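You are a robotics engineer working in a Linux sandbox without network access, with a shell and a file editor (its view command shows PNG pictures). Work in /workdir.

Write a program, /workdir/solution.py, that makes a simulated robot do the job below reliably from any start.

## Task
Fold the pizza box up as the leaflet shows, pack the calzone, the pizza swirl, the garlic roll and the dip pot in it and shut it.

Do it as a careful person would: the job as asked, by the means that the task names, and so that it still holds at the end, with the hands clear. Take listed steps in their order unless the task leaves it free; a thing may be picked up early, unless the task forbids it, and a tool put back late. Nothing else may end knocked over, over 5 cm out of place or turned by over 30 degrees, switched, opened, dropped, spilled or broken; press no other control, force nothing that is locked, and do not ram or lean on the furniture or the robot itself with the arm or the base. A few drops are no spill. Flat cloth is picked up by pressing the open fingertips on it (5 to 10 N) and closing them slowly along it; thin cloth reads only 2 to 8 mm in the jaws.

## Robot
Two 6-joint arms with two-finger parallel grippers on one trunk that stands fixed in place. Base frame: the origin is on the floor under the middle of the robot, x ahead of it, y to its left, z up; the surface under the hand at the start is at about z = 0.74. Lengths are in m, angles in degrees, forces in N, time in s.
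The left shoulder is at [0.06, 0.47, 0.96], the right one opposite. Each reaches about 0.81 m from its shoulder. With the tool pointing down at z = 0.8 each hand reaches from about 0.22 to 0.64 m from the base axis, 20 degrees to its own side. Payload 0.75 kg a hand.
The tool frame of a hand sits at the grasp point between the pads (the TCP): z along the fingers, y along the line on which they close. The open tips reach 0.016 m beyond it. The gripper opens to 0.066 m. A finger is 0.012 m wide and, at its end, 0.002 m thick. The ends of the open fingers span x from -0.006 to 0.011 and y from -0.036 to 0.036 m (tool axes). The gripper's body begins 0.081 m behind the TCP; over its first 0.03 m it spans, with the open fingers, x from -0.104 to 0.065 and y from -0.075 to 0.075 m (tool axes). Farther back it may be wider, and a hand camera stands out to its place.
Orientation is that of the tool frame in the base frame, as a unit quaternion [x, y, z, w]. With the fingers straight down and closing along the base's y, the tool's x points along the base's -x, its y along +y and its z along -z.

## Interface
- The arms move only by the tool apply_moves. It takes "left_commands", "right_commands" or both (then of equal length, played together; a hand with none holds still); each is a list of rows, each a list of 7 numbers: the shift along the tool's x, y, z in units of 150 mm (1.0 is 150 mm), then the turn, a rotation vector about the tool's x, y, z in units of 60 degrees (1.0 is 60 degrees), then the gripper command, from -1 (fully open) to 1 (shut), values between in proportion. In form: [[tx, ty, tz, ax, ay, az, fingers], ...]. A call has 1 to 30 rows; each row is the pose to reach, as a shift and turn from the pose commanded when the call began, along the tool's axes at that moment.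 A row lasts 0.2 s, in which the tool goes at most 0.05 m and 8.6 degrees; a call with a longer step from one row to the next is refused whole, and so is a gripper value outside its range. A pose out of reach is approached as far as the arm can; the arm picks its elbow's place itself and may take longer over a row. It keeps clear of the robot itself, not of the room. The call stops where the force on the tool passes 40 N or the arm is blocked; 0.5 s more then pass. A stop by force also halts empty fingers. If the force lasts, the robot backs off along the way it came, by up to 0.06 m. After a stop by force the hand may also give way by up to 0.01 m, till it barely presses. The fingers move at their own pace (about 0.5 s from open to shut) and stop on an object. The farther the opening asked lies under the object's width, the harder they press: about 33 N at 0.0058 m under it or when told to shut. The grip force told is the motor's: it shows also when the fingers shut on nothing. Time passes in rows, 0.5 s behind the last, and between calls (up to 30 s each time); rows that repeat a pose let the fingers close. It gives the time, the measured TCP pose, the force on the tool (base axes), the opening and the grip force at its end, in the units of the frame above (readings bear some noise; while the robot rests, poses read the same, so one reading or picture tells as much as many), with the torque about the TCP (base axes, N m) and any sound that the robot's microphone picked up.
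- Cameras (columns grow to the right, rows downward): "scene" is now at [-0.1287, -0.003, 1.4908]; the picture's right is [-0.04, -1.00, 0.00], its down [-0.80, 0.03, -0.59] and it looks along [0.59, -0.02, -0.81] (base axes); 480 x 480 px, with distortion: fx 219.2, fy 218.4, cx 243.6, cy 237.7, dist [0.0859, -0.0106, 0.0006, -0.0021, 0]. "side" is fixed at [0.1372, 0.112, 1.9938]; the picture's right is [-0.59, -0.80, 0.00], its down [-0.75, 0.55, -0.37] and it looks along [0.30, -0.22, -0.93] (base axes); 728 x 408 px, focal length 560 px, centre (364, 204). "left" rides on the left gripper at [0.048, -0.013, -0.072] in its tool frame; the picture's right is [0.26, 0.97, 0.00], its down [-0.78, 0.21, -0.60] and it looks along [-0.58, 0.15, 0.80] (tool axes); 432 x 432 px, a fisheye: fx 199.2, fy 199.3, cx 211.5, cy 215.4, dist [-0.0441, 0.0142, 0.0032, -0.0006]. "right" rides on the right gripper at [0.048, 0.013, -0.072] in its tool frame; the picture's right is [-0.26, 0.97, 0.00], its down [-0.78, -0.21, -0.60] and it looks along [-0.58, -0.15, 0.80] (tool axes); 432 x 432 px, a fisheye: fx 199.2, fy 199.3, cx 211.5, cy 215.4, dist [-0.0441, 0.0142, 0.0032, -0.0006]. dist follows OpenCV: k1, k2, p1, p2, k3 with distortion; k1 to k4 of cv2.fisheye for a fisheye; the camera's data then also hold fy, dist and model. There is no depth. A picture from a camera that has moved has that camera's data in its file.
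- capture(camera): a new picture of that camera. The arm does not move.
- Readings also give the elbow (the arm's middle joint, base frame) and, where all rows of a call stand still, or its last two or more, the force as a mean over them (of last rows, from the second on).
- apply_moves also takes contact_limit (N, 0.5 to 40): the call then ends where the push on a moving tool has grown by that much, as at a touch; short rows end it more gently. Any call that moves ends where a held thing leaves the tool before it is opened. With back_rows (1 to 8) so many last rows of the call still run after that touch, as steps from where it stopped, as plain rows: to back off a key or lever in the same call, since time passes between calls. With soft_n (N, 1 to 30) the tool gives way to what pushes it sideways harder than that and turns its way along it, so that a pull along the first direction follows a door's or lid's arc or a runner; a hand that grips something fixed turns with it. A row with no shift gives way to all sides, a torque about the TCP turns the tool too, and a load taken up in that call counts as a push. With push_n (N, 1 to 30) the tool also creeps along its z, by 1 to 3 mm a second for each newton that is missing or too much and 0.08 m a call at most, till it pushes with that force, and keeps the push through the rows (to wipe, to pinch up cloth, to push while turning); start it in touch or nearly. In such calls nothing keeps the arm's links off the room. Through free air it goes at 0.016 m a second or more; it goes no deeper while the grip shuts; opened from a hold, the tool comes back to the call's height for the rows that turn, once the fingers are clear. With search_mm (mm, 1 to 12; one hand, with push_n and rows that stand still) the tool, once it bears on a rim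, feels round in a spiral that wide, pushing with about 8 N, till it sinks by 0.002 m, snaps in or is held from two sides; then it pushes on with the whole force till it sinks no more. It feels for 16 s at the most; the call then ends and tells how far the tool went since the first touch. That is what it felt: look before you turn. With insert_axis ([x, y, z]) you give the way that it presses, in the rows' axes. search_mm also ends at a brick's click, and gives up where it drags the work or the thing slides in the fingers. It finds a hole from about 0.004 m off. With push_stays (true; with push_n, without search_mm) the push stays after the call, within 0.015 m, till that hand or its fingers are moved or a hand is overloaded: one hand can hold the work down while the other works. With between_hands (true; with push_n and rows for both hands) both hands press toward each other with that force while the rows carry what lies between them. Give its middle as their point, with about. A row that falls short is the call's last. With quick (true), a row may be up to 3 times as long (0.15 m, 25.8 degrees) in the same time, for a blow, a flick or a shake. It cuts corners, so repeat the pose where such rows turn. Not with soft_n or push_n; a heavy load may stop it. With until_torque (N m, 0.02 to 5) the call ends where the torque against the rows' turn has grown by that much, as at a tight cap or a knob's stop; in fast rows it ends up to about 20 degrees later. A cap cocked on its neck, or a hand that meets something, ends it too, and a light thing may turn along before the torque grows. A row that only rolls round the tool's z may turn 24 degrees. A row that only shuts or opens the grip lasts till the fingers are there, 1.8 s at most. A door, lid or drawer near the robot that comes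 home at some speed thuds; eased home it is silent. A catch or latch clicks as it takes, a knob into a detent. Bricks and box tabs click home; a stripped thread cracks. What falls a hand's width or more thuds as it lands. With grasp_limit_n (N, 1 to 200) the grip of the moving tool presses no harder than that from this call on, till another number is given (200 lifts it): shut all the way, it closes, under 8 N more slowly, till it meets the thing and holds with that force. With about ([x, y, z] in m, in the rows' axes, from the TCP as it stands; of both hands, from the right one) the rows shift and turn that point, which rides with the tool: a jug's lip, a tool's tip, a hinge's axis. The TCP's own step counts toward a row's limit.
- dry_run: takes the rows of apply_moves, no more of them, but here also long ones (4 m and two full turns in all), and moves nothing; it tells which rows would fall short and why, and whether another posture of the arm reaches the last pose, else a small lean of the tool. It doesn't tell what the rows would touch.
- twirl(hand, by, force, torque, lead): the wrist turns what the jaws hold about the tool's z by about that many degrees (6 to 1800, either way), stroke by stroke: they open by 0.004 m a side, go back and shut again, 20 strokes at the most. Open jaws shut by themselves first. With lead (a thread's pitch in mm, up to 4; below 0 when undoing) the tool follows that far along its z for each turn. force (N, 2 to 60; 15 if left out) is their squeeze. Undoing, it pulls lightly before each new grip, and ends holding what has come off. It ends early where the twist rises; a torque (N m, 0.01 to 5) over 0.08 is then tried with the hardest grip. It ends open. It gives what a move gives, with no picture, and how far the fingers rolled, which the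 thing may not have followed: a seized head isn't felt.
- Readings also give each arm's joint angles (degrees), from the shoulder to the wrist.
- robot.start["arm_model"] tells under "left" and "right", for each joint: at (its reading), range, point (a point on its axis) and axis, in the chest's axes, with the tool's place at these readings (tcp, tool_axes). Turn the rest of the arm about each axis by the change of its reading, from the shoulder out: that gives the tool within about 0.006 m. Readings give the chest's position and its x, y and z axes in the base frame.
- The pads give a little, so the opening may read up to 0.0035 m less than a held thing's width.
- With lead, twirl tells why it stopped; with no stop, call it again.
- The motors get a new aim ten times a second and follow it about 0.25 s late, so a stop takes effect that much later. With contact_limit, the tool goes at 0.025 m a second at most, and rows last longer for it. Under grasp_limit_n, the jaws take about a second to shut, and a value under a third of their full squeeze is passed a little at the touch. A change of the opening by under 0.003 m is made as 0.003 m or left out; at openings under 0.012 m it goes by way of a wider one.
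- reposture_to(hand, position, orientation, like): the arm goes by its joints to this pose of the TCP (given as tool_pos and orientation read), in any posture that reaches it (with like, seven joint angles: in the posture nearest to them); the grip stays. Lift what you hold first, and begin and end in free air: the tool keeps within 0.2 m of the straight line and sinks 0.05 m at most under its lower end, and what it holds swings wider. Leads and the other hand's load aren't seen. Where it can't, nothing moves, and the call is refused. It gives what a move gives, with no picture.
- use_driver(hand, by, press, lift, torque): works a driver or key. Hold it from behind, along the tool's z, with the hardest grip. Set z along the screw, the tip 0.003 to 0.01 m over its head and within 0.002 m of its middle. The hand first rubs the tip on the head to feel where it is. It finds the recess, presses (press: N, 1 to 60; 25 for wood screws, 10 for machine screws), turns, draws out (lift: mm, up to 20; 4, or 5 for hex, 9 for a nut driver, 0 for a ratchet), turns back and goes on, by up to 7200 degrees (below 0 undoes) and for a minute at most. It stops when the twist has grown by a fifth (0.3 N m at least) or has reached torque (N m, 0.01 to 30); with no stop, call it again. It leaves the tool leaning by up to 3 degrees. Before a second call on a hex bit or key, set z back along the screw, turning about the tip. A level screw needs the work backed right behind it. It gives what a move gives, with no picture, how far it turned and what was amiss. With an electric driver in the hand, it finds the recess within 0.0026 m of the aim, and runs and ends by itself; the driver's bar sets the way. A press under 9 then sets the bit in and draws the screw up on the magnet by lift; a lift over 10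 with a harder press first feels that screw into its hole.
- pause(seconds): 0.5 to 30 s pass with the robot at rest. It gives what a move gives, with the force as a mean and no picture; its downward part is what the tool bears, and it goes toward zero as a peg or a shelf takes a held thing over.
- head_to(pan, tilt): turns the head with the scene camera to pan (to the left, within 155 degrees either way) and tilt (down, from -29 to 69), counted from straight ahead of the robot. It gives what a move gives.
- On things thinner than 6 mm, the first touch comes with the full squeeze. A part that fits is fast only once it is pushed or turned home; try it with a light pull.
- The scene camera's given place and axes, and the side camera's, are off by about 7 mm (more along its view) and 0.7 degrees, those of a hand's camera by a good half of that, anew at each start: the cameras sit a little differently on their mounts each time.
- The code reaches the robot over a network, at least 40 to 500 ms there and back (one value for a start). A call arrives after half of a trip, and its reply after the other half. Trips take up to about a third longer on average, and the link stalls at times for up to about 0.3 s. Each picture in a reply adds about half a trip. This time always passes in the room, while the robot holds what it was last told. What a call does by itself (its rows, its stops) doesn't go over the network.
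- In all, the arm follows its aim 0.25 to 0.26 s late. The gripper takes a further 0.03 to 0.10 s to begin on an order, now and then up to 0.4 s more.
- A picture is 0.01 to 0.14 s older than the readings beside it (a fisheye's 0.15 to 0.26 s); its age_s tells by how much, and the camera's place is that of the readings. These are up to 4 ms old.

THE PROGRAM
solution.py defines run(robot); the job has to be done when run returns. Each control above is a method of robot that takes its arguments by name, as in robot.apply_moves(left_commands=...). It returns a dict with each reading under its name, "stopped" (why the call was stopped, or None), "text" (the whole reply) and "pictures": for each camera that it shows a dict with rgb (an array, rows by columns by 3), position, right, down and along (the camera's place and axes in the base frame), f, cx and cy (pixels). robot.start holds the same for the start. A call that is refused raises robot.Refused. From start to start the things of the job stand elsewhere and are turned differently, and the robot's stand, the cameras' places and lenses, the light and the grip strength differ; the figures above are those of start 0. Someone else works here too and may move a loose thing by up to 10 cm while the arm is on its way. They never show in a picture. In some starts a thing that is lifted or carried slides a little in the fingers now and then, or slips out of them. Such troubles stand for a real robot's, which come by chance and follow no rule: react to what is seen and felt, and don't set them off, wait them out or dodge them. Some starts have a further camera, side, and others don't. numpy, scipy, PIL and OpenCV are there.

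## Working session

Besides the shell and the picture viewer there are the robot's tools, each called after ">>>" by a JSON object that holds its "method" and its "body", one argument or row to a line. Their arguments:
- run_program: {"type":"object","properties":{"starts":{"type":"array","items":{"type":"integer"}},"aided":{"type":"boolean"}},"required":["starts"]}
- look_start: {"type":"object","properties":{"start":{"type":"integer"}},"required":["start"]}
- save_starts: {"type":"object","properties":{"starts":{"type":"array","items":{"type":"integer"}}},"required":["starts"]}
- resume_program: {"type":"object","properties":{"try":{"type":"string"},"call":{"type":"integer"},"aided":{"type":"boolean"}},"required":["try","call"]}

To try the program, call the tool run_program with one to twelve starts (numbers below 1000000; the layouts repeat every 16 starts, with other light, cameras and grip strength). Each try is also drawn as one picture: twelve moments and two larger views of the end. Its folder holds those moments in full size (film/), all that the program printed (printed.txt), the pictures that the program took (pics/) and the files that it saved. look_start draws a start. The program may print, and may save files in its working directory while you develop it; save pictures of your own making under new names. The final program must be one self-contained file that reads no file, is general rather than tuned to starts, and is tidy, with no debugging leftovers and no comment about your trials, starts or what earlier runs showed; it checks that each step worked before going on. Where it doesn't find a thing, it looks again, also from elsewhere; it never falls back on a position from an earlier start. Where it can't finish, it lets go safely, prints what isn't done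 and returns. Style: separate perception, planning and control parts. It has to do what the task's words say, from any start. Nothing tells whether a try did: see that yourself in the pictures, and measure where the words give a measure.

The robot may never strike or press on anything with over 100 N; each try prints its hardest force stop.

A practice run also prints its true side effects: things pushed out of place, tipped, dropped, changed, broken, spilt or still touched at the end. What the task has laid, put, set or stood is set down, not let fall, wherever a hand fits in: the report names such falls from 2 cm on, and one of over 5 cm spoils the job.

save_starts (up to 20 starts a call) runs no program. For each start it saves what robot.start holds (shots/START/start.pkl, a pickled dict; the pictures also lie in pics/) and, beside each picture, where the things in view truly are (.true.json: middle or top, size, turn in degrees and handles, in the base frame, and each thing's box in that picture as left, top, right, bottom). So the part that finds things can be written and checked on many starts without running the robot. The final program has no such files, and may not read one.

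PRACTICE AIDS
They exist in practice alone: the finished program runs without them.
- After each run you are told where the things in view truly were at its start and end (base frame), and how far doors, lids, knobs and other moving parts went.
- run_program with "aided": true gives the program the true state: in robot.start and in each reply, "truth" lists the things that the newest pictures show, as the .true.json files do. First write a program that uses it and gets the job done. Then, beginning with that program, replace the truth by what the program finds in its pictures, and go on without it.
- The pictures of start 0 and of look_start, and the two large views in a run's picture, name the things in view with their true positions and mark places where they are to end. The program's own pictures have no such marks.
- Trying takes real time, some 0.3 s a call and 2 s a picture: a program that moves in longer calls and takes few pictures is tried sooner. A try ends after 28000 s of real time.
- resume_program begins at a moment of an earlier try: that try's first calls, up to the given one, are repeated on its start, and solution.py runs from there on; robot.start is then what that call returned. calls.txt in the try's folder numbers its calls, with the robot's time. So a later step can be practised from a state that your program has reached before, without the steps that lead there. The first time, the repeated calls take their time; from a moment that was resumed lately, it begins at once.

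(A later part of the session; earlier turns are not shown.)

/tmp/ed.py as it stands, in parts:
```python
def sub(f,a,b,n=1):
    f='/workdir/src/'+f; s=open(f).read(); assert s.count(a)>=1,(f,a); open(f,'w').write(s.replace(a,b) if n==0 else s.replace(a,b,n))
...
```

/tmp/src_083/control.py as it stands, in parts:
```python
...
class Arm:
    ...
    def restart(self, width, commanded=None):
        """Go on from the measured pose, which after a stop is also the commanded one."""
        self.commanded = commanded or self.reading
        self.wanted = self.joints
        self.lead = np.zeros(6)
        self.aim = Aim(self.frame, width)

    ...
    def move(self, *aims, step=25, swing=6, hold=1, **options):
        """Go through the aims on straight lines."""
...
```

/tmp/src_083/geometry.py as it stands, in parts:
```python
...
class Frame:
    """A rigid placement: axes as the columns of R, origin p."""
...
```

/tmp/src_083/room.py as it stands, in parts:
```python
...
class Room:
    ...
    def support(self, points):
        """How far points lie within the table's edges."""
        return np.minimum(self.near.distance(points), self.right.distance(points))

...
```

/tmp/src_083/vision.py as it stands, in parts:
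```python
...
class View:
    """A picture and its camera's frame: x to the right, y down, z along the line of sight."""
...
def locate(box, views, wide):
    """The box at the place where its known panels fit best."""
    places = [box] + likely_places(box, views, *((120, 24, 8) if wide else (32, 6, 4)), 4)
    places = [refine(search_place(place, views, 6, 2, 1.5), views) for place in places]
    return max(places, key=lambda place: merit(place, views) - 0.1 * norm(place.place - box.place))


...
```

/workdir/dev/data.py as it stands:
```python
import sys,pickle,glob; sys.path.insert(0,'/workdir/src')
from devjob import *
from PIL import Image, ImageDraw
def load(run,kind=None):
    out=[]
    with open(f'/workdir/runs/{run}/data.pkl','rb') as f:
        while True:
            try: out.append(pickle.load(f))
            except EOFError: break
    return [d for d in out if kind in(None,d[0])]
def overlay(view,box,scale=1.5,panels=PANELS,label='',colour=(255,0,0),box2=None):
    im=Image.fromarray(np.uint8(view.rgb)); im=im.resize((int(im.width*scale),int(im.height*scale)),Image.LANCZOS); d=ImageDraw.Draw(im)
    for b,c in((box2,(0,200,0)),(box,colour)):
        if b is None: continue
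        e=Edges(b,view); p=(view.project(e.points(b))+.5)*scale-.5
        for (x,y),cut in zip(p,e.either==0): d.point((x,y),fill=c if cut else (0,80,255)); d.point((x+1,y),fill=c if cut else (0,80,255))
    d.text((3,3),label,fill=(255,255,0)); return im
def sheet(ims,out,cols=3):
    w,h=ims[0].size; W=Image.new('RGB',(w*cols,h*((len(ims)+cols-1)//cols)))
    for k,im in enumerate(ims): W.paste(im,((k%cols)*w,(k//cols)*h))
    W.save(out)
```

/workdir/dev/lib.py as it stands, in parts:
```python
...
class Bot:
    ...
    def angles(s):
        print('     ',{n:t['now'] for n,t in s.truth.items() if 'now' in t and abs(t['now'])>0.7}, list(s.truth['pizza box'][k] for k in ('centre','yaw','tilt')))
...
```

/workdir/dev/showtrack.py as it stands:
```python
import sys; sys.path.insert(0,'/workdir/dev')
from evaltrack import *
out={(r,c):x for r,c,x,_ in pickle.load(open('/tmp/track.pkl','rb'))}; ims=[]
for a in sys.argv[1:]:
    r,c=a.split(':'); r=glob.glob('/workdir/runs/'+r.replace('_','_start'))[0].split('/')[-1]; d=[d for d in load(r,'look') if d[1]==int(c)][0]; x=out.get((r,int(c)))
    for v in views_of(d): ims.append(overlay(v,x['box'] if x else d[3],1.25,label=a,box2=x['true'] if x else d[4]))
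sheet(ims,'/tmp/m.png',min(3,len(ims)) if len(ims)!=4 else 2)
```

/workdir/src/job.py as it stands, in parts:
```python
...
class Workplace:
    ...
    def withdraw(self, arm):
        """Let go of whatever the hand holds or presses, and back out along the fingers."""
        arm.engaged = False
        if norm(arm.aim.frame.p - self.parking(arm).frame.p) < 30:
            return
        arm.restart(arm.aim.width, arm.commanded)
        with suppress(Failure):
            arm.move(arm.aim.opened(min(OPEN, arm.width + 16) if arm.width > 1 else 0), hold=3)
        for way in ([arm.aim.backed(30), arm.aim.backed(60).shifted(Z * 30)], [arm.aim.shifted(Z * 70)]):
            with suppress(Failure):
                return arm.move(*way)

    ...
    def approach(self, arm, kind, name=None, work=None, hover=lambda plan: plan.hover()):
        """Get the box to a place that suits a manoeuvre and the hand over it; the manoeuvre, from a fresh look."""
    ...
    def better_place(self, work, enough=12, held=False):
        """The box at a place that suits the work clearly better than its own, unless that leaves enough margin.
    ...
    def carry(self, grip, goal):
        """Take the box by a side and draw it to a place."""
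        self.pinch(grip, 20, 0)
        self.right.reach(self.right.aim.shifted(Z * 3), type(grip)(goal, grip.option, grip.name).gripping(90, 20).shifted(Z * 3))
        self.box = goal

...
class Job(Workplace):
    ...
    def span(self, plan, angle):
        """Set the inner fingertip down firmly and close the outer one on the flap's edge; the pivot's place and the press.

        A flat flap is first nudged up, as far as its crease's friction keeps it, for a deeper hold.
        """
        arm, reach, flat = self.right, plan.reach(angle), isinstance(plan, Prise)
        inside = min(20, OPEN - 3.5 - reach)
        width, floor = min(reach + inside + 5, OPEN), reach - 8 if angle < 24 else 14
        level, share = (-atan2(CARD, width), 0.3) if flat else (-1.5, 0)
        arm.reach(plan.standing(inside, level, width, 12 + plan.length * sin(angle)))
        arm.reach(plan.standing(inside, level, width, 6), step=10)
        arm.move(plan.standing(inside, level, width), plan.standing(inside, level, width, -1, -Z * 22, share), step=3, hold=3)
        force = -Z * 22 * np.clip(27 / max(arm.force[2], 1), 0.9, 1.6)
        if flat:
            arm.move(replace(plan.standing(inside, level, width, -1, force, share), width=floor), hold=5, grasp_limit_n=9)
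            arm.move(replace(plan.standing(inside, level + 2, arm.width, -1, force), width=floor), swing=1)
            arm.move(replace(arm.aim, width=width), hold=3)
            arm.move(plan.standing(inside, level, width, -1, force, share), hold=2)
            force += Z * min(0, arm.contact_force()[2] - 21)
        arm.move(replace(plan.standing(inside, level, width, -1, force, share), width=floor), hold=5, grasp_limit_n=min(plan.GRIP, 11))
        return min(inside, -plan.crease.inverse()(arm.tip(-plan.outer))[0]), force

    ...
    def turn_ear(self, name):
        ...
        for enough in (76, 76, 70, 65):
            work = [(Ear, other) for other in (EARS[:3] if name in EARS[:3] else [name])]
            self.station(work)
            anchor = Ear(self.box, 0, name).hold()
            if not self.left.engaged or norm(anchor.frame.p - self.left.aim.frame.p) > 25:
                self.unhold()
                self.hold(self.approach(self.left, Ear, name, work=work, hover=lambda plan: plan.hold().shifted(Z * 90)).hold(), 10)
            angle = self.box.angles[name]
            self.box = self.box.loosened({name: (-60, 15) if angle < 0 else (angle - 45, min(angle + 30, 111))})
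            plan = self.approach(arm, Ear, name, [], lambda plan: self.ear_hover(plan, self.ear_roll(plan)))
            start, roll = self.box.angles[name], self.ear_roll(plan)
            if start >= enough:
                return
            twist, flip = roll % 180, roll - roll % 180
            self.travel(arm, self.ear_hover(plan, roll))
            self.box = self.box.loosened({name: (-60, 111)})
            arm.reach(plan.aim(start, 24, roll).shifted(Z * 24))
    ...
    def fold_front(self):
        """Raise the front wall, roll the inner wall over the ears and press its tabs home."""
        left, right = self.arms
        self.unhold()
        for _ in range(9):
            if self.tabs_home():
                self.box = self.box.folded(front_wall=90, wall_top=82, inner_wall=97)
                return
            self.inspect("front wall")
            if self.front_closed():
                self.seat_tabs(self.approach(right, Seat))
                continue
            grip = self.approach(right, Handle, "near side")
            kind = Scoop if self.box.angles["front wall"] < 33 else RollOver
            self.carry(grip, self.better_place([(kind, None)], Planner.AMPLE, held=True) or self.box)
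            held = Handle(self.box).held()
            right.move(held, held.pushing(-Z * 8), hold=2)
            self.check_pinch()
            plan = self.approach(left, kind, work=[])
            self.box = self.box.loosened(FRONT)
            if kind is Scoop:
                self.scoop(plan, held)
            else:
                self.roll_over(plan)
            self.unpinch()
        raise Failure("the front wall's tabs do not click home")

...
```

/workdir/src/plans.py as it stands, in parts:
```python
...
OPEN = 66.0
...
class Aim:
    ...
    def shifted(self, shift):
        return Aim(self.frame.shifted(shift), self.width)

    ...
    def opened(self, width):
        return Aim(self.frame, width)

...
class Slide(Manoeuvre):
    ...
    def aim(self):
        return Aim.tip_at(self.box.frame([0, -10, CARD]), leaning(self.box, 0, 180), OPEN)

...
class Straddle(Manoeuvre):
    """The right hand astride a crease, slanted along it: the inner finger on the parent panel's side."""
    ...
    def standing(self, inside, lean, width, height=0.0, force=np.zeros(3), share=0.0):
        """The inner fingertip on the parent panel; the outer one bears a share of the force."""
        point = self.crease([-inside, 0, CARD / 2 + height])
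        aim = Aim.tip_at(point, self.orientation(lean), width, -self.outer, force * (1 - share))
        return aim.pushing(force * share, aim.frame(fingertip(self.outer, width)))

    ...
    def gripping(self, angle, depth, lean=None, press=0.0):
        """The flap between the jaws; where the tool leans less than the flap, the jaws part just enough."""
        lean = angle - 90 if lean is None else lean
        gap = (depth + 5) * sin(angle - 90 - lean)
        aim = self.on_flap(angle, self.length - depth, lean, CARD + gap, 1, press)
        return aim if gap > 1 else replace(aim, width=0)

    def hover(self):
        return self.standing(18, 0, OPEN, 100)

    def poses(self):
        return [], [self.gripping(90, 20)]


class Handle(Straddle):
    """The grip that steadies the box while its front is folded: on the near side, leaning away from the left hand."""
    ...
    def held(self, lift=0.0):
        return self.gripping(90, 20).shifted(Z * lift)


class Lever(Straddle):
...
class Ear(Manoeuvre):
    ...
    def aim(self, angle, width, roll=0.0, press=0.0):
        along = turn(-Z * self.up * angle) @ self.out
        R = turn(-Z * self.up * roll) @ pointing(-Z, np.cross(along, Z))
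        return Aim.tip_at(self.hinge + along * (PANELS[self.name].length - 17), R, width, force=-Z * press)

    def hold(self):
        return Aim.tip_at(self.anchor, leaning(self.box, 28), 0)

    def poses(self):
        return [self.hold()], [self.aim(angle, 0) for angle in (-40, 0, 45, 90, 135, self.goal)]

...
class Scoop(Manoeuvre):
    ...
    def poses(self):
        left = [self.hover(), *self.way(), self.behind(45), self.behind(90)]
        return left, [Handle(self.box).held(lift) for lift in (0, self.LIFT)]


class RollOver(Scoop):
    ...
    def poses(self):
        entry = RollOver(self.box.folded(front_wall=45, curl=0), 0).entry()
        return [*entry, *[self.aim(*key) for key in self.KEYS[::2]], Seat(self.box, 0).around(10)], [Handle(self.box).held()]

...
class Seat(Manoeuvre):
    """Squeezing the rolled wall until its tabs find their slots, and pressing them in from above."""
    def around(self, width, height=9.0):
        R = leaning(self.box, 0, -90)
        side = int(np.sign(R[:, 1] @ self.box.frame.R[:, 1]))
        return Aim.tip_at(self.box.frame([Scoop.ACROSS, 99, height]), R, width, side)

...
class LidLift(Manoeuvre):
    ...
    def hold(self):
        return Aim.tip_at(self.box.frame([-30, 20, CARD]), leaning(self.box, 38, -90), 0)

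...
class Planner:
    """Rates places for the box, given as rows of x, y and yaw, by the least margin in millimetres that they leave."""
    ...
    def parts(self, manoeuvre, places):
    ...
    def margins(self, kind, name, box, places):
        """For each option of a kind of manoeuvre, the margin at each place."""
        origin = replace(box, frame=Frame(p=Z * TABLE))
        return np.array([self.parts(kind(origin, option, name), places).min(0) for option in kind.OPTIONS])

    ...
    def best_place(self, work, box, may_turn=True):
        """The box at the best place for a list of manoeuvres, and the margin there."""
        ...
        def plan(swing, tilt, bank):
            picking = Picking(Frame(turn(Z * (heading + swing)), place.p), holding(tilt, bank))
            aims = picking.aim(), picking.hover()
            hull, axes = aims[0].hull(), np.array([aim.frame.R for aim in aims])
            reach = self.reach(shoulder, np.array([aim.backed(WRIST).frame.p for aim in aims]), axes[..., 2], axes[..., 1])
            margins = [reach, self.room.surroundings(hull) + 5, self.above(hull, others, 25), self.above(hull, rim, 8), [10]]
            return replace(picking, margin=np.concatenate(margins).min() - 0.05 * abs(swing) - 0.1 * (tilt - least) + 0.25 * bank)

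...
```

```bash
cd /workdir; time python dev/evaltrack.py 084 | tail -50 | cut -c1-200; python dev/showtrack.py 084_79:623 084_66:408 084_64:585 2>&1 | tail -1; grep -n "BAD" runs/084*/detail.txt | cut -c1-190; grep -B3 "FAIL" runs/084_start6[469]/detail.txt | cut -c1-230
```

```text
   1146 1 [-1.4 -2.1] yaw -0.2 flap 68/75 sup 554 0.87 m 141/136
   1371 1 [-9.1 -6.4] yaw -0.0  sup 296 0.97 m 45/43
084_start66 84 med [-2.74, 1.1, 0.15, 0.91, 329.0] p90 [1.7, 1.5, 0.4] share min 0.73 count min 115
   409 1 [-5.4  0.2] yaw 0.2 near back ear 7/-38 sup 146 0.76 m 41/45
   440 1 [-5.2 -1.5] yaw 0.7 near back ear 6/-38 sup 144 0.85 m 44/47
   1043 2 [1.  1.4] yaw 0.6 flap 78/71 sup 854 0.88 m 221/197
   1096 1 [-3.2  2.6] yaw 0.4 back wall 24/41 lid 39/13 sup 207 0.85 m 65/51
   1300 1 [-3.4 -7.2] yaw 0.4 back wall 95/88 flap 63/87 sup 420 0.87 m 91/71
084_start67 77 med [-1.25, -2.72, -0.4, 0.89, 363.0] p90 [2.4, 2.1, 0.5] share min 0.69 count min 93
   540 1 [ -6.  -11.1] yaw -0.6  sup 324 0.76 m 85/81
   709 1 [-6.2 -4.2] yaw -0.9  sup 350 0.86 m 90/90
   729 2 [-1.  -4.7] yaw -0.3 far wing 73/83 sup 582 0.77 m 148/150
   952 2 [-3.5 -5.4] yaw -0.5 flap 56/47 sup 1084 0.86 m 231/228
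   1005 1 [-1.8 -1.3] yaw 0.0 back wall 21/42 sup 205 0.80 m 60/58
   1210 1 [-0.7 -0.2] yaw -1.0 flap 67/87 sup 448 0.89 m 76/71
084_start69 84 med [6.37, 4.05, 0.76, 0.91, 358.0] p90 [5.2, 3.2, 0.4] share min 0.74 count min 125
   418 1 [ 5.7 -1.7] yaw 1.0 near back ear 6/-32 sup 138 0.80 m 36/9
   469 1 [11.4  7.1] yaw 1.0  sup 242 0.91 m 97/23
   509 1 [6.5 8.8] yaw 0.7  sup 241 0.93 m 79/22
   597 1 [ 7.7 -0.5] yaw 0.6  sup 322 0.80 m 90/45
   671 1 [11.2  7.7] yaw 0.8  sup 315 0.89 m 111/63
   705 2 [10.5  7.6] yaw 0.7  sup 601 0.92 m 201/73
   708 1 [10.8  7.8] yaw 0.8  sup 356 0.87 m 112/83
   727 1 [11.3  4.8] yaw 0.7  sup 374 0.92 m 134/25
   784 2 [12.   5.6] yaw 0.9  sup 703 0.93 m 206/62
   787 1 [13.2  5.3] yaw 1.0  sup 424 0.94 m 117/39
   807 2 [11.6  5.9] yaw 1.0  sup 673 0.90 m 207/26
   890 2 [11.2  3.9] yaw 1.2  sup 732 0.91 m 222/98
   893 1 [12.6  3.9] yaw 1.2  sup 478 0.89 m 143/69
   923 1 [11.1  4.1] yaw 1.0  sup 553 0.90 m 147/85
   946 1 [11.6  4.6] yaw 0.5  sup 173 0.86 m 66/8
   978 2 [13.7  5.4] yaw 1.0  sup 926 0.87 m 255/55
   981 1 [13.8  4.2] yaw 1.0  sup 183 0.84 m 67/8
   1008 2 [13.3  5. ] yaw 0.9 flap 44/37 sup 884 0.87 m 229/87
   1011 1 [13.8  4. ] yaw 0.9  sup 177 0.84 m 61/8
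   1038 2 [9.7 5.3] yaw 0.3 flap 76/70 sup 1043 0.85 m 233/98
   1091 1 [5.7 5.2] yaw 0.5 back wall 30/42 lid 30/13 sup 231 0.87 m 68/34
   1235 1 [0.3 0.7] yaw 1.6  sup 521 0.87 m 155/108
   1293 1 [ 6.  -2.5] yaw 0.2 back wall 95/87 lid 86/93 flap 74/87 sup 332 0.97 m 97/77
084_start72 87 med [-3.07, 0.43, 0.15, 0.92, 321.0] p90 [1.7, 1.8, 0.5] share min 0.64 count min 114
   1038 2 [-2.  -0.6] yaw 0.3 flap 76/68 sup 945 0.81 m 234/231
   1057 1 [-7.8  0.7] yaw 0.6  sup 585 0.86 m 133/116
084_start74 36 med [-1.18, -4.59, -0.89, 0.95, 267.0] p90 [2.7, 2.3, 0.3] share min 0.75 count min 89
084_start76 75 med [-4.34, -1.39, -0.24, 0.92, 320.0] p90 [2.5, 1.9, 0.4] share min 0.80 count min 109
084_start77 77 med [-2.2, -0.45, 0.19, 0.88, 351.0] p90 [2.9, 1.8, 0.5] share min 0.76 count min 116
084_start78 97 med [-2.99, -5.13, -0.78, 0.9, 360.0] p90 [3.6, 2.0, 0.5] share min 0.68 count min 118
084_start79 42 med [-3.15, 2.1, -0.12, 0.98, 242.0] p90 [0.9, 1.0, 0.3] share min 0.66 count min 141
   641 None
   652 None
746 bad 62 {'side': [-1, 2, 5], 'ear': [-4, 0, 5], 'wing': [-5, 0, 4], 'wall': [-19, 0, 7], 'curl': [0, 1, 2], 'flap': [-20, 1, 7], 'lid': [-9, -1, 9]} t 0.7
IndexError: list index out of range
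runs/084_start66/detail.txt:40:409 t721 look 1 at [ 402.  -244.     7.9] moved [ 1.3 -2.  -0.4] err [-5.7  0.4  0.2] nBE -38(+45) BAD
runs/084_start66/detail.txt:44:440 t779 look 1 at [ 402.  -243.     7.9] moved [ 1.3 -0.  -0.2] err [-6.5 -0.7  0.7] nBE -38(+44) BAD
runs/084_start66/detail.txt:124:1096 t1950 look 1 at [ 351. -158.    9.] moved [ 5.6  1.7 -0.3] err [-3.4  2.   0.4] BW 41(-17) LID 13(+26) FL 71(+3) BAD
runs/084_start66/detail.txt:156:1300 t2253 look 1 at [335. -80.   4.] moved [ 3.1 -1.5 -0.5] err [-2.9 -6.5  0.4] BW 88(+7) LID 93(-5) FL 87(-24) BAD
runs/084_start67/detail.txt:114:1005 t2150 look 1 at [ 337. -153.    2.] moved [ 4.2  3.5 -0.5] err [-1.8 -1.4  0. ] BW 42(-21) LID 13(+2) FL 74(+0) BAD
runs/084_start67/detail.txt:146:1210 t2526 look 1 at [335. -73.   7.] moved [0.1 4.2 0.6] err [-2.2 -2.  -1. ] BW 88(-3) LID 93(+4) FL 87(-20) BAD
runs/084_start69/detail.txt:42:418 t840 look 1 at [ 422.  -258.    17.7] moved [-9.2 -5.  -1.1] err [ 3.8 -1.1  1. ] nBE -32(+38) BAD
runs/084_start69/detail.txt:123:1091 t2204 look 1 at [ 344. -157.   10.] moved [-4.6 -1.  -0.1] err [5.4 4.4 0.5] BW 42(-12) LID 13(+17) FL 74(+0) BAD
runs/084_start72/detail.txt:128:1089 t1921 look 1 at [ 329. -175.    6.] moved [ 1.8  2.3 -0.2] err [-3.9  3.6 -0.4] BW 40(-16) LID 18(-3) FL 74(+0) BAD
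runs/084_start72/detail.txt:163:1348 t2311 look 1 at [ 331. -103.    6.] moved [3.1 2.9 0.3] err [-2.2 -6.2 -0.7] BW 88(+7) LID 93(-5) FL 87(-17) BAD
runs/084_start76/detail.txt:111:986 t1717 look 1 at [ 363. -157.    8.] moved [1.3 3.3 0.4] err [-4.2 -0.8 -0.1] BW 43(-22) LID 16(-2) FL 74(-0) BAD
runs/084_start76/detail.txt:143:1184 t2012 look 1 at [334. -99.  10.] moved [ 5.2  2.5 -0.5] err [-2.9 -6.   0.3] BW 88(+7) LID 93(-4) FL 87(-14) BAD
runs/084_start77/detail.txt:150:1222 t2195 look 1 at [356. -56.   6.] moved [ 3.3  2.5 -0.7] err [-2.8 -6.3  0.1] BW 89(+6) LID 92(-4) FL 89(-24) BAD
runs/084_start78/detail.txt:181:1504 t2576 look 1 at [392. -19.   9.] moved [-0.1  5.1  0.9] err [  1.  -12.9  -1.4] BW 88(+7) LID 92(-4) FL 88(-27) BAD
runs/084_start79/detail.txt:76:623 t1277 look 1 at [ 378. -207.   -4.] moved [ 2.4 -1.5 -0.2] err [-8.9  2.3  0.7] nBE -29(+31) BAD
runs/084_start64/detail.txt-536 t945 look 1 at [ 388. -245.    9.] moved [2. 2. 1.] err [-1.9 -2.2 -0.8] 
runs/084_start64/detail.txt-562 t996 look 2 at [ 385.  -247.     8.8] moved [-1.1  0.2  0.6] err [-1.4 -2.  -0.3] FW 45(+3) WT 1(-0) IW 1(-0) 
runs/084_start64/detail.txt-565 t1004 look 1 at [ 385.  -247.     8.8] moved [1.4 2.  0.3] err [-1.4 -2.5 -0.2] 
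runs/084_start64/detail.txt:586 t1038 FAIL lock the front wall the box is not where it was ['fold_front', 'approach', 'look'] IW=1 nFE=89 nS=92 WT=1 FW=45 fFE=89 nBE=84 fS=86 fBE=85 box 348 -140 742 yaw 6 tilt 0
--
runs/084_start66/detail.txt-384 t682 look 1 at [ 424.  -218.    -1.9] moved [ 2.3 -1.1 -0. ] err [-2.4  1.2  0.2] 
runs/084_start66/detail.txt-401 t709 look 1 at [ 402.  -243.     7.8] moved [ 2.  -3.  -0.2] err [-1.3  1.   0.4] 
runs/084_start66/detail.txt-409 t721 look 1 at [ 402.  -244.     7.9] moved [ 1.3 -2.  -0.4] err [-5.7  0.4  0.2] nBE -38(+45) BAD
runs/084_start66/detail.txt:416 t732 FAIL turn in the near back ear the right hand does not hold the card ['turn_ear', 'check_pinch'] nS=90 nFE=-38 fS=87 nBE=-38 fFE=-10 fBE=-11 box 402 -244 742 yaw 8 tilt 0
runs/084_start66/detail.txt-428 t759 look 2 at [ 402.  -243.     7.9] moved [ 5.7  0.6 -0.2] err [-2.3  0.4 -0.1] nBE -38(+0) 
runs/084_start66/detail.txt-432 t766 look 1 at [ 402.  -243.     7.9] moved [ 2.3 -0.4  0.1] err [-1.3  0.   0.2] 
runs/084_start66/detail.txt-440 t779 look 1 at [ 402.  -243.     7.9] moved [ 1.3 -0.  -0.2] err [-6.5 -0.7  0.7] nBE -38(+44) BAD
runs/084_start66/detail.txt:448 t791 FAIL turn in the near back ear the right hand does not hold the card ['turn_ear', 'check_pinch'] nS=90 nFE=-38 fS=87 nBE=-38 fFE=-10 fBE=-11 box 402 -243 742 yaw 8 tilt 0
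--
runs/084_start69/detail.txt-393 t794 look 1 at [ 407.  -188.     3.4] moved [-6.1 -2.9 -0.7] err [6.9 4.6 0.7] 
runs/084_start69/detail.txt-410 t826 look 1 at [ 422.  -258.    17.8] moved [-5.  -5.  -0.2] err [9.2 5.  1. ] 
runs/084_start69/detail.txt-418 t840 look 1 at [ 422.  -258.    17.7] moved [-9.2 -5.  -1.1] err [ 3.8 -1.1  1. ] nBE -32(+38) BAD
runs/084_start69/detail.txt:426 t854 FAIL turn in the near back ear the right hand does not hold the card ['turn_ear', 'check_pinch'] nS=89 nFE=-31 fFE=-16 nBE=-32 fBE=-17 fS=89 box 422 -258 742 yaw 18 tilt 0
real	4m40.958s
user	8m42.373s
sys	0m2.935s
```

```bash
cd /workdir; python dev/showtrack.py 084_79:623 084_66:409 084_69:418 084_64:$(python - <<'E'
import sys; sys.path.insert(0,'/workdir/dev')
from data import *
print([d[1] for d in load('084_start64','look') if 566<d[1]<587][0])
E
) 2>&1 | tail -1; python - <<'E'
import sys; sys.path.insert(0,'/workdir/dev')
from data import *
print([(d[1],d[3].unsure) for d in load('084_start64','look') if 560<d[1]<590])
E
```

```text
[(562, {'front wall': (0, 99), 'curl': (0, 96)}), (565, {}), (579, {}), (589, {})]
```

View /tmp/m.png

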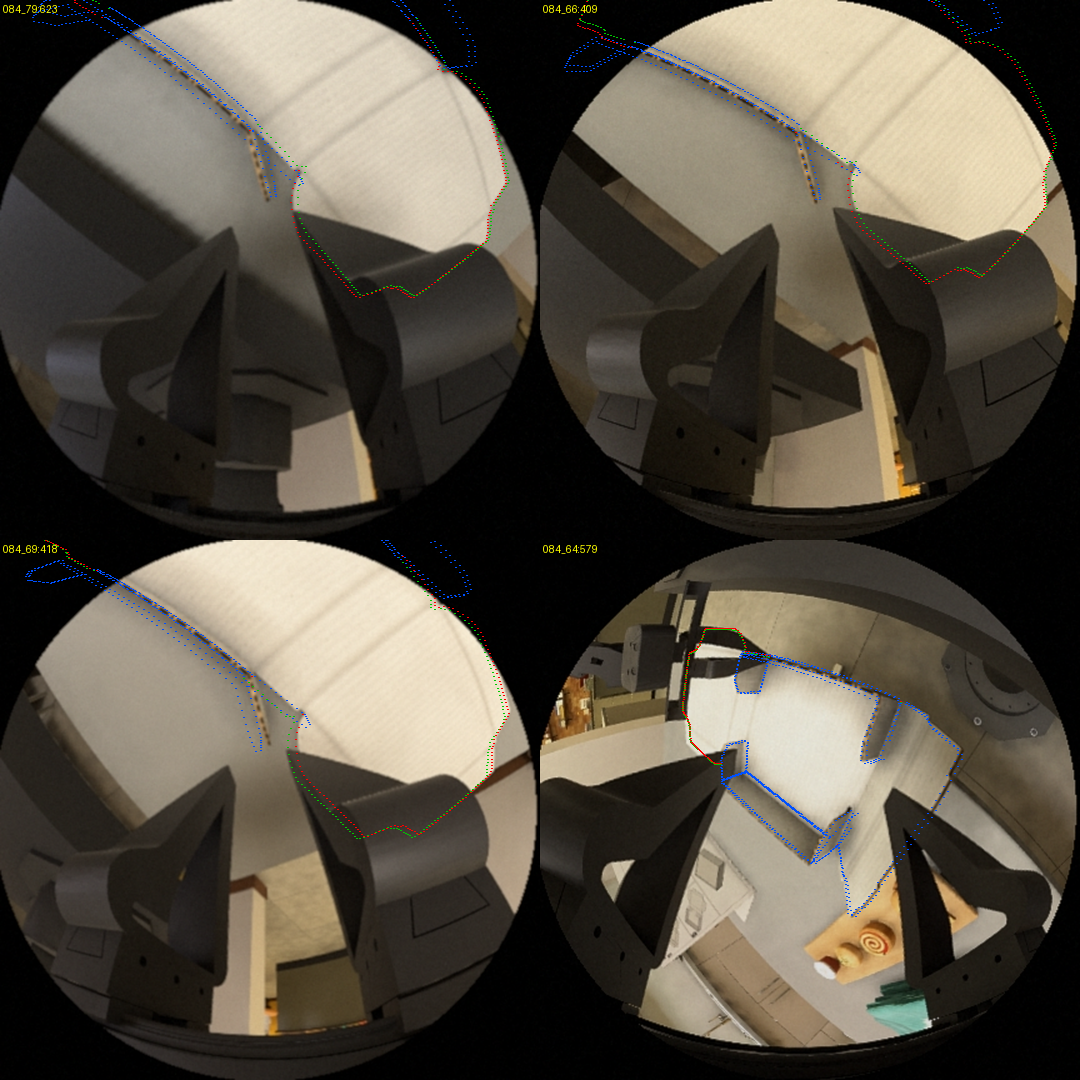

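```bash
cd /workdir; cat src/box.py | sed -n 45,117p; python - <<'E'
import sys; sys.path.insert(0,'/workdir/dev')
from data import *
import glob
A={}
for r in sorted(glob.glob('/workdir/runs/08[34]*')):
    r=r.split('/')[-1]
    for d in load(r,'look'):
        u=list(d[3].unsure)
        if len(u)==1 and 'ear' in u[0] and len(d[2])==1:
            A.setdefault((u[0],d[3].angles[u[0]]<30),[]).append(round(d[3].angles[u[0]]-d[4].angles[u[0]]))
for k,v in A.items(): print(k,sorted(v))
d=[d for d in load('084_start64','look') if d[1]==579][0]
V=[View(*x) for x in d[2]]
b=locate(d[3],V,False); print(b.place,d[4].place,support(b,V),d[3].angles,d[4].angles)
E
```

```text
        "lid": Panel("back wall", (0, -144), (0, -1), 184, symmetric([(86.2, -328), (86.2, -144)])),
        "flap": Panel("lid", (0, -328), (0, -1), 39, symmetric([(69, -367), (81, -328)])),
    }
    for end, s, shape in (("far", 1, list), ("near", -1, mirrored)):
        panels[f"{end} side"] = Panel("base", (s * 91.5, 0), (s, 0), 48.1, shape(side))
        panels[f"{end} front ear"] = Panel(f"{end} side", (s * 116, 93), (0, 1), 59, shape(front_ear))
        panels[f"{end} back ear"] = Panel(f"{end} side", (s * 116, -93), (0, -1), 54, shape(back_ear))
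        panels[f"{end} wing"] = Panel("lid", (s * 86.2, -250), (s, 0), 39.8, shape(wing))
    return panels


PANELS = blank_panels()


@dataclass
class Box:
    """Where the box is and how far each crease is folded; `unsure` holds the span of each angle that has to be seen again."""

    frame: Frame
    angles: dict = field(default_factory=lambda: {name: 0.0 for name in PANELS if name != "base"})
    unsure: dict = field(default_factory=dict)

    def placements(self):
        """For each panel, the frame that carries points of the flat blank to their present places."""
        frames = {"base": self.frame}
        for name, panel in PANELS.items():
            if panel.parent:
                axis = np.array([panel.outward[1], -panel.outward[0], 0.0])
                frames[name] = frames[panel.parent] @ Frame.about(np.array([*panel.hinge, CARD / 2]), axis * self.angles[name])
        return frames

    def crease(self, name):
        """Frame in the middle of a crease: x along the unfolded panel, z off its parent's inner face."""
        panel = PANELS[name]
        outward = np.array([*panel.outward, 0.0])
        local = Frame(np.c_[outward, np.cross(Z, outward), Z], [*panel.hinge, CARD / 2])
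        return self.placements()[panel.parent] @ local

    def folded(self, **angles):
        """The box with these angles known; the curl is that of the wall top and the inner wall alike."""
        angles = {name.replace("_", " "): angle for name, angle in angles.items()}
        angles |= dict.fromkeys(CURL, angles.pop("curl")) if "curl" in angles else {}
        settled = set(angles) | ({"curl"} if CURL[0] in angles else set())
        return Box(self.frame, self.angles | angles, {name: span for name, span in self.unsure.items() if name not in settled})

    def loosened(self, spans):
        return replace(self, unsure=self.unsure | spans)

    def angle(self, name):
        return np.mean([self.angles[part] for part in CURL]) if name == "curl" else self.angles[name]

    def raised(self):
        """How far the lid has turned from lying open on the table."""
        return self.angles["back wall"] + self.angles["lid"]

    def known(self):
        """The panels that hang on no unsure crease."""
        names = ["base"]
        for name, panel in PANELS.items():
            if panel.parent in names and ("curl" if name in CURL else name) not in self.unsure:
                names.append(name)
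        return names

    @property
    def yaw(self):
        return self.frame.yaw

    @property
    def place(self):
        return np.array([*self.frame.p[:2], self.yaw])

    def at(self, place):
        return replace(self, frame=Frame(turn(Z * place[2]), [*place[:2], TABLE]))
('near back ear', np.True_) [-3, -2, -1, 0, 0, 0, 0, 0, 0, 0, 0, 0, 0, 0, 0, 1, 1, 1, 1, 1]
('near back ear', False) [-2, -1, -1, -1, -1, 0, 0, 0, 0, 0, 0, 0, 0, 0, 0, 0]
('far back ear', np.True_) [-9, -3, 0, 0, 0, 0, 0, 0, 1, 1, 1, 1, 1, 2, 2, 4]
('far back ear', False) [-2, -1, -1, -1, -1, -1, -1, -1, -1, -1, -1, -1, 0, 0, 0, 0, 1]
('near front ear', np.True_) [0, 0, 0, 0, 0, 1, 1, 1, 1, 1, 1, 1, 1, 1, 1, 1]
('near front ear', False) [-1, -1, 0, 0, 0, 0, 0, 0, 0, 0, 1, 1, 1, 1, 1, 1]
('far front ear', np.True_) [-8, -3, -1, -1, -1, -1, 0, 0, 0, 0, 0, 0, 0, 0, 0, 1]
('far front ear', False) [-2, -2, -1, -1, -1, 0, 0, 0, 0, 0, 0, 0, 0, 0, 0, 0]
('near side', np.False_) [2, 5]
[ 353.7 -141.7    6.1] [ 348. -140.    6.] (335, np.float64(0.608955223880597)) {'front wall': np.float64(48.081132715088856), 'wall top': np.float64(1.124296795172964), 'inner wall': np.float64(1.124296795172964), 'back wall': 0.0, 'lid': 0.0, 'flap': 0.0, 'far side': np.float64(86.98459177662878), 'far front ear': np.float64(80.64036282603588), 'far back ear': np.float64(84.57276251372542), 'far wing': np.float64(0.5518206902119485), 'near side': np.float64(90.17923891432648), 'near front ear': np.float64(83.97831947954656), 'near back ear': np.float64(84.75721031449112), 'near wing': np.float64(1.2254067534640583)} {'front wall': 45.1, 'wall top': 1.4, 'inner wall': 1.3, 'back wall': 0.1, 'lid': -0.1, 'flap': 0.0, 'far side': 86.2, 'far front ear': 88.8, 'far back ear': 85.4, 'far wing': 0.2, 'near side': 92.0, 'near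 front ear': 89.4, 'near back ear': 83.6, 'near wing': 0.3}
```

```bash
cd /workdir; cat /tmp/ed.py; cat dev/lev.py | head -20; python - <<'E'
import sys; sys.path.insert(0,'/workdir/dev')
from lev import *
class S0: pass
u=U(open('/workdir/runs/084_start74/ck_7.pkl','rb')); u.spy=None; calls,truth,(job,k)=u.load()
b=job.box; goal=b.at([387,-394,4]); P=job.planner
for n in SIDES:
    for o in Straddle.OPTIONS:
        print(n,o,P.parts(Straddle(replace(b,frame=Frame(p=Z*TABLE)),o,n),np.array([b.place,goal.place])).T.round().tolist())
for kind in (Handle,): print(P.margins(kind,'near side',b,np.array([b.place,goal.place])))
print(P.best_place([(Scoop,None)],b)[0].place,P.best_place([(Scoop,None)],b)[1],P.best_place([(Handle,'near side')],b)[0].place, job.room)
E
```

```text
def sub(f,a,b,n=1):
    f='/workdir/src/'+f; s=open(f).read(); assert s.count(a)>=1,(f,a); open(f,'w').write(s.replace(a,b) if n==0 else s.replace(a,b,n))
def between(f,a,b,new):
    f='/workdir/src/'+f; s=open(f).read(); i=s.index(a); j=s.index(b,i) if b else len(s); open(f,'w').write(s[:i]+new+s[j:])
import sys; sys.path.insert(0,'/workdir/dev')
from data import *
class S: pass
def job_of(run,ck='ck_1'):
    s=S(); s.truth={}; return restore(s,f'/workdir/runs/{run}/{ck}.pkl')[0]
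def wls(arm,point):
    tool,J=arm.kin.jacobian(arm.joints+arm.zero); tau=J.T@np.r_[arm.sensed('ft_force'),arm.sensed('torque')]
    r=(point-tool.p)/1000; A=J[:3].T+J[3:].T@np.array([[0,-r[2],r[1]],[r[2],0,-r[0]],[-r[1],r[0],0]])
    w=1/np.array([.3,3.8,1.9,.15,.25,.3]); F=np.linalg.lstsq(A*w[:,None],tau*w,rcond=None)[0]; return F,tau-A@F
def trace(run,a,b,name,ckrun=None):
    job=job_of(ckrun or run); arm=job.right; log=pickle.load(open(f'/workdir/runs/{run}/log.pkl','rb')); s=S(); s.truth={}; s.log=[]
    for c,n,k,r in log:
        for t in r.get('truth') or []: s.truth[t['name'].replace('pizza box ','')]=t
        s.log=[(c,n,k,r)]
        if a<=c<=b and n!='capture':
            arm.reply=r; box=truebox(s); cr=box.crease(name).inverse(); o=1 if name.startswith('near') else -1
            i,u=cr(arm.tip(-o)),cr(arm.tip(o)); F,res=wls(arm,arm.tip(-o)); z=cr.R@arm.frame.R[:,2]
            if i[2]<5: print(c,'in %.0f,%.0f,%.1f l%.0f'%(i[0],i[1],i[2]+1.5,atan2(z[0],-z[2])),'w%.1f/%.0f'%(arm.width,arm.sensed('finger_force')),'F',*(cr.R@arm.force).round().astype(int),'W',*(cr.R@F).round().astype(int),'a%.0f'%box.angles[name],*box.place.round().astype(int))
if __name__=='__main__': trace(sys.argv[1],int(sys.argv[2]),int(sys.argv[3]),sys.argv[4],*sys.argv[5:])
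far side 0 [[22.0, 9.0, 69.0, 100.0], [21.0, 100.0, -16.0, 122.0]]
far side 10 [[22.0, 9.0, 62.0, 123.0], [21.0, 100.0, -31.0, 132.0]]
far side -10 [[22.0, 9.0, 75.0, 83.0], [21.0, 100.0, -4.0, 121.0]]
far side 20 [[22.0, 9.0, 55.0, 131.0], [21.0, 100.0, -49.0, 127.0]]
far side -20 [[22.0, 9.0, 80.0, 80.0], [21.0, 100.0, -6.0, 119.0]]
near side 0 [[22.0, 9.0, 6.0, -5.0], [21.0, 100.0, 38.0, 18.0]]
near side 10 [[22.0, 9.0, 1.0, -34.0], [21.0, 100.0, 39.0, 12.0]]
near side -10 [[22.0, 9.0, 8.0, 25.0], [21.0, 100.0, 37.0, 28.0]]
near side 20 [[22.0, 9.0, -9.0, -60.0], [21.0, 100.0, 40.0, 11.0]]
near side -20 [[22.0, 9.0, 5.0, 56.0], [21.0, 100.0, 36.0, 43.0]]
[[-88.1  21.5]]
[ 373. -260.    4.] 12.79531045009091 [ 387. -394.    4.] Room(near=Line(point=array([ 224.1, -263. ]), outward=array([-1.,  0.])), right=Line(point=array([ 384.1, -639. ]), outward=array([ 0., -1.])), leaflet=Line(point=array([ 511.1, -353. ]), outward=array([1. , 0.1])), board=Line(point=array([390.9, -10.5]), outward=array([0.1, 1. ])), board_frame=<geometry.Frame object at 0x7f918c8273e0>)
```

```bash
cd /workdir; python - <<'E'
exec(open('/tmp/ed.py').read())
sub('job.py','''            arm.move(replace(arm.aim, width=width), hold=3)
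''','''            arm.move(replace(plan.standing(inside, level + 2.3, arm.width, -1, force), width=width), hold=3)
''')
sub('job.py','''{name: (-60, 15) if angle < 0 else (angle - 45, min(angle + 30, 111))}''','''{name: (angle - 12, angle + 12) if angle < 70 else (angle - 45, 111)}''')
sub('job.py','''        with suppress(Failure):
            arm.move(arm.aim.opened(min(OPEN, arm.width + 16) if arm.width > 1 else 0), hold=3)
''','''        with suppress(Failure):
            arm.move(arm.aim.opened(min(OPEN, arm.width + 16 * holding)), hold=3)
''')
sub('job.py','''        arm.restart(arm.aim.width, arm.commanded)
''','''        holding = 1 < arm.width < 20 or arm.width > arm.aim.width + 2
        arm.restart(arm.aim.width, arm.commanded)
''')
sub('job.py','''            grip = self.approach(right, Handle, "near side")
            kind = Scoop if self.box.angles["front wall"] < 33 else RollOver
            self.carry(grip, self.better_place([(kind, None)], Planner.AMPLE, held=True) or self.box)
''','''            kind = Scoop if self.box.angles["front wall"] < 33 else RollOver
            work = [(kind, None)]
            grip = self.approach(right, Handle, "near side", work if self.better_place([(Handle, "near side")]) else [])
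            self.carry(grip, self.better_place(work, Planner.AMPLE, held=True) or self.box)
''')
sub('plans.py','return self.standing(18, 0, OPEN, 100)','return self.standing(18, 0, OPEN, 116)')
sub('plans.py','return [], [self.gripping(90, 20)]','return [], [self.gripping(90, 20).opened(26)]')
sub('plans.py','''        return [self.hold()], [self.aim(angle, 0) for angle in (-40, 0, 45, 90, 135, self.goal)]''','''        way = [self.aim(angle, 0) for angle in (-40, 0, 45, 90, 135, self.goal)]
        return [self.hold()], [self.aim(-40, 24).shifted(Z * 20)] + way''')
sub('plans.py','''        return self.gripping(90, 20).shifted(Z * lift)

''','''        return self.gripping(90, 20).shifted(Z * lift)

''')
sub('plans.py','return left, [Handle(self.box).held(lift) for lift in (0, self.LIFT)]','return left, [Handle(self.box).held(lift).opened(26) for lift in (0, self.LIFT)]')
sub('plans.py','''        return [*entry, *[self.aim(*key) for key in self.KEYS[::2]], Seat(self.box, 0).around(10)], [Handle(self.box).held()]''','''        left = [*entry, *[self.aim(*key) for key in self.KEYS[::2]], Seat(self.box, 0).around(10)]
        return left, [Handle(self.box).held().opened(26)]''')
E
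grep -n "holding" src/*.py | head; cat dev/mock.py | head -70; grep -h "STOP" runs/084*/detail.txt | cut -c1-130; grep -A8 "^12[45]" runs/084_start64/detail.txt | cut -c1-200 | head -20
```

```text
src/job.py:100:        holding = 1 < arm.width < 20 or arm.width > arm.aim.width + 2
src/job.py:103:            arm.move(arm.aim.opened(min(OPEN, arm.width + 16 * holding)), hold=3)
src/plans.py:384:def holding(tilt, bank=0.0):
src/plans.py:410:        aims = [self.aim(food, holding(slot[3])).opened(56) for food, slot in self.SLOTS.items()]
src/plans.py:531:            picking = Picking(Frame(turn(Z * (heading + swing)), place.p), holding(tilt, bank))
import sys,pickle,os; sys.path.insert(0,'/workdir/src')
from devjob import *
os.chdir('/tmp')
class Fake:
    class Refused(Exception): pass
    def __init__(s,st):
        s.start=st; s.state={k:v for k,v in st.items() if k not in('pictures','truth')}; s.t=0; s.calls=0; s.clock=0; s.held={'left':None,'right':None}
        chest=Frame(p=1000*np.array(st['chest position'])); s.kin={h:Kinematics(st['arm_model'][h],chest) for h in('left','right')}
    def apply_moves(s,**kw):
        s.calls+=1
        for h in('left','right'):
            rows=kw.get(h+'_commands')
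            if not rows: continue
            assert len(rows)<=30
            f=Frame(Rotation.from_quat(s.state[h+'_orientation']).as_matrix(),1000*np.array(s.state[h+'_tool_pos'])); J=np.array(s.state[h+'_joint angles']); q=J[Kinematics.JOINTS]
            for r in rows:
                g=f@Frame(turn(60*np.array(r[3:6])),150*np.array(r[:3])); q,ok=s.kin[h].inverse(g,q)
                if not ok: print('  mock: row out of reach',h,g.p.round())
            s.clock+=0.2*len(rows)+0.7
            J[Kinematics.JOINTS]=q; w=(1-r[6])*33
            s.state={**s.state,h+'_orientation':Rotation.from_matrix(g.R).as_quat(),h+'_tool_pos':g.p/1000,h+'_joint angles':J,h+'_grip_width':max(w,3 if h=='right' else 45*getattr(s,'full',0))/1000,h+'_finger_force':30,h+'_ft_force':[0,0,22],h+'_torque':[0,0,0]}
        return {**s.state,'stopped':None,'text':''}
    def pause(s,seconds): s.clock+=seconds; return {**s.state,'stopped':None,'text':''}
Arm.view=lambda s: None
class Mock(Job):
    def prepare(s):
        s.room,s.box=s.given; s.planner=Planner(s.room,[a.shoulder for a in s.arms])
        for a in s.arms: a.fly(s.parking(a))
        for a in s.arms:
            for aim in calibration_poses(a,s.box,s.room): s.travel(a,aim)
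            s.park(a)
    def look(s,views): s.robot.clock+=1; s.looks+=len(views); s.box=replace(s.box,unsure={})
    def lever(s,plan):
        Arm.contact_force=lambda a:np.array([0,0,26.])+plan.crease.R[:,0]*5; super().lever(plan); s.box=s.box.folded(**{plan.name:s.box.angles[plan.name]+21}).loosened({plan.name:(0,1)})
        if plan.name.endswith('side'): s.box=s.box.folded(**{plan.name.replace('side',e):-30 for e in('front ear','back ear')})
    def scene(s): return None
    def check_food(s,f): pass
    def seat_tabs(s,a): super().seat_tabs(a); s.left.clicks+=2
    def scoop(s,p,h): super().scoop(p,h); s.box=s.box.folded(front_wall=46).loosened(FRONT)
    def see_food(s,view,middle,reach):
        P={f:(Packing(s.box,0).slot(f) if f in s.done else s.room.board_frame@Frame(turn(Z*(-84)),[-120+80*k,0,0])) for k,f in enumerate(FOODS)}
        seen={f:p for f,p in P.items() if norm((p.p-middle)[:2])<reach}; s.food|=seen; return seen
    def carry_food(s,plan,goal):
        s.robot.full=True; r=super().carry_food(plan,goal); s.robot.full=False; s.done.add(list(FOODS)[len(s.done)]); return r
    def station(s,work):
        if s.better_place(work) is not None: s.moves+=work[0][0].__name__[:2]+' '
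        super().station(work)
R=pickle.load(open('/tmp/rooms.pkl','rb'))
R[5][0].leaflet=Line(np.array([630,-260.]),turn(Z*6)[:2,0]); R[10][0].leaflet=Line(np.array([520,-300.]),turn(Z*5)[:2,0])
R={n:(R[n][0],Box(R[n][1].frame,R[n][1].angles)) for n in range(16)}
for n in (list(map(int,sys.argv[1:])) or range(16)):
    st=pickle.load(open(f'/workdir/shots/{n}/start.pkl','rb')); f=Fake(st); j=Mock(f); j.given=R[n]; j.looks=0; j.done=set(); j.moves=''; t0=time.time()
    for label,step in j.steps():
        try: step()
        except Failure as e: print(n,'FAIL',label,e,j.box.place.round(),[x.name+':%d'%x.lineno for x in traceback.extract_tb(e.__traceback__)][1:4]); break
    print(n,'calls',f.calls,'sim %.0f'%f.clock,'looks',j.looks,'moves',j.moves,'cpu %.0f'%(time.time()-t0))
91 STOP stopped in row 2 (right hand): the force on the tool passed its limit at 40 N (the readings are from after the
822 STOP stopped in row 6 (right hand): the held thing left the tool; the commanded pose is now the measured one
670 STOP stopped in row 2 (left hand): the held thing left the tool; the commanded pose is now the measured one
574 STOP stopped in row 3 (left hand): the held thing left the tool; the commanded pose is now the measured one
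575 STOP stopped in row 1 (left hand): the held thing left the tool; the commanded pose is now the measured one
631 STOP stopped in row 1 (right hand): the force on the tool passed its limit at 46 N (the readings are from after the
884 STOP stopped in row 2 (right hand): the force on the tool passed its limit at 42 N (the readings are from after the
691 STOP stopped in row 3 (left hand): the held thing left the tool; the commanded pose is now the measured one
830 STOP stopped in row 2 (right hand): the force on the tool passed its limit at 40 N (the readings are from after the
862 STOP stopped in row 2 (right hand): the force on the tool passed its limit at 40 N (the readings are from after the
306 STOP stopped in row 1 (right hand): the force on the tool passed its limit at 44 N (the readings are from after the
628 STOP stopped in row 2 (right hand): the force on the tool passed its limit at 58 N (the readings are from after the
1242 t2138 look 1 at [360.  -86.    3.8] moved [0.8 2.  0.2] err [-0.3 -2.2 -0.2] 
1244 t2140 foods piz [391. -48. 742.] e4 gar [ 395. -118.  742.] e4 cal [315. -66. 742.] e6
1247 t2145 foods dip [647.  84. 750.] e5
1259 t2168 look 1 at [360.  -86.    3.8] moved [0.3 2.2 0.2] err [-0.7 -2.  -0.2] 
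1261 t2170 foods piz [392. -49. 742.] e5 gar [ 394. -118.  742.] e4 cal [321. -71. 742.] e3
1264 t2176 foods piz [392. -50. 742.] e6 dip [559.  66. 750.] e4
1267 t2186 foods dip [558.  66. 750.] e3
1288 t2218 look 1 at [356.  -87.    4.1] moved [-3.3  1.   0.6] err [-1.3 -2.1 -0.2] 
1290 t2220 foods piz [387. -49. 742.] e4 gar [ 390. -118.  742.] e4 cal [312. -68. 742.] e5 dip [ 328. -143.  742.] e5
1290 t2220 IW=98 nFE=90 nS=90 WT=81 FW=90 fFE=90 nBE=90 BW=33 fS=90 nW=90 LID=21 FL=75 fW=91 fBE=90 box 356 -87 741 yaw 4 tilt 0
1290 t2220 done pack the dip pot
1290 t2220 station Closing [354.7 -89.1   3.9] -> [ 373. -100.   10.]
```

```bash
cd /workdir; python - <<'E'
exec(open('/tmp/ed.py').read())
sub('job.py','holding = 1 <','squeezing = 1 <'); sub('job.py','16 * holding','16 * squeezing')
E
export OMP_NUM_THREADS=1 OPENBLAS_NUM_THREADS=1; (python dev/mock.py 0 1 2 3 4 5 6 7 > /tmp/m1.txt 2>&1 &  python dev/mock.py 8 9 10 11 12 13 14 15 > /tmp/m2.txt 2>&1; wait); cat /tmp/m1.txt /tmp/m2.txt | cut -c1-170; python dev/log.py 084_start77 1055 1068 LID | cut -c1-120; grep -A7 "^105[0-9]" runs/084_start77/detail.txt | cut -c1-150 | head -12
```

```text
0 calls 815 sim 1800 looks 98 moves Pr Ea Ea Se Pr Le Pr Pr Li Pa Cl  cpu 20
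1 calls 739 sim 1659 looks 93 moves Pr Ea Pr Pr Li Pa  cpu 13
2 calls 757 sim 1691 looks 94 moves Ea Ea Sc Pr Pr Li Pa  cpu 14
3 calls 769 sim 1705 looks 95 moves Pr Ea Ea Sc Pr Pr Li Pa  cpu 18
4 calls 770 sim 1710 looks 95 moves Pr Ea Ea Sc Pr Pr Li Pa  cpu 15
5 calls 756 sim 1685 looks 94 moves Ea Pr Le Pr Pr Li Pa  cpu 16
6 calls 763 sim 1699 looks 95 moves Pr Pr Ea Ea Sc Pr Li Pa  cpu 16
7 calls 746 sim 1666 looks 93 moves Ea Pr Le Pr Li Pa  cpu 18
8 calls 755 sim 1703 looks 94 moves Pr Ea Sc Pr Pr Li Pa  cpu 19
9 calls 766 sim 1708 looks 95 moves Ea Ea Sc Pr Le Pr Li Pa  cpu 15
10 calls 804 sim 1789 looks 98 moves Pr Pr Ea Ea Sc Pr Pr Pr Li Pa Cl  cpu 25
11 calls 766 sim 1713 looks 95 moves Pr Pr Ea Sc Pr Le Pr Pa  cpu 21
12 calls 735 sim 1645 looks 93 moves Ea Ea Sc Pr Li Pa  cpu 19
13 calls 769 sim 1716 looks 95 moves Pr Ea Ea Sc Pr Pr Li Pa  cpu 23
14 calls 758 sim 1695 looks 94 moves Ea Ea Sc Pr Pr Li Pa  cpu 18
15 calls 789 sim 1749 looks 96 moves Pr Ea Ea Sc Ro Pr Pr Li Pa  cpu 28
1055 pause0.5 LID=14 box=356,-59,741,y6,t0 
1057 l1 294,173,116 F-4,4,1 w66/0 c2,2,1 
1058 l4 304,165,64 F-2,3,2 w66/0 c1,1,-1 
1059 l2 301,168,62 F-1,2,2 w66/0 c-2,2,-3 
1060 l2 302,167,63 F-2,6,2 w66/0 c0,-2,0 
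1061 l4 309,157,33 F-4,6,4 w66/0 c1,-2,-3 
1062 l2 311,155,30 F-5,4,4 w66/0 c0,0,-3 
1063 l2 311,156,30 F6,-5,-6 w66/0 c-1,1,4 
1064 l10 309,157,30 F3,-3,-5 w0/0 c1,0,4 
1065 l5 310,157,30 F0,-2,-0 w50/0 c0,0,4 
1066 l7 307,157,108 F-1,-2,-5 w50/0 c3,-3,8 
1067 l8 346,14,144 F-7,11,0 w66/0 c-3,-5,1 
1068 pause0.5 
1051 t1922 look 1 at [356. -59.   6.] moved [ 1.8  0.2 -0.5] err [-1.5 -0.4  0.5] 
1053 t1924 foods cal [307. -49. 742.] e8
1056 t1930 foods piz [309. 155. 750.] e2 gar [383. 162. 750.] e5
1069 t1955 look 1 at [356. -59.   6.] moved [ 1.5  0.4 -0.5] err [-1.6 -0.2  0.5] 
1071 t1956 foods cal [304. -39. 742.] e6
1074 t1962 foods piz [245. 146. 750.] e2 gar [384. 161. 750.] e3
1077 t1975 foods piz [245. 145. 750.] e3
1098 t2007 look 1 at [356. -59.   6.] moved [ 1.6  0.2 -0.5] err [-1.7 -0.1  0.6] 
1100 t2009 foods piz [383. -20. 742.] e4 cal [304. -39. 742.] e7
1100 t2009 fS=89 fFE=90 FW=90 WT=81 IW=98 fBE=90 BW=41 FL=74 LID=14 fW=90 nW=90 nBE=90 nFE=90 nS=89 box 356 -59 741 yaw 6 tilt 0
```

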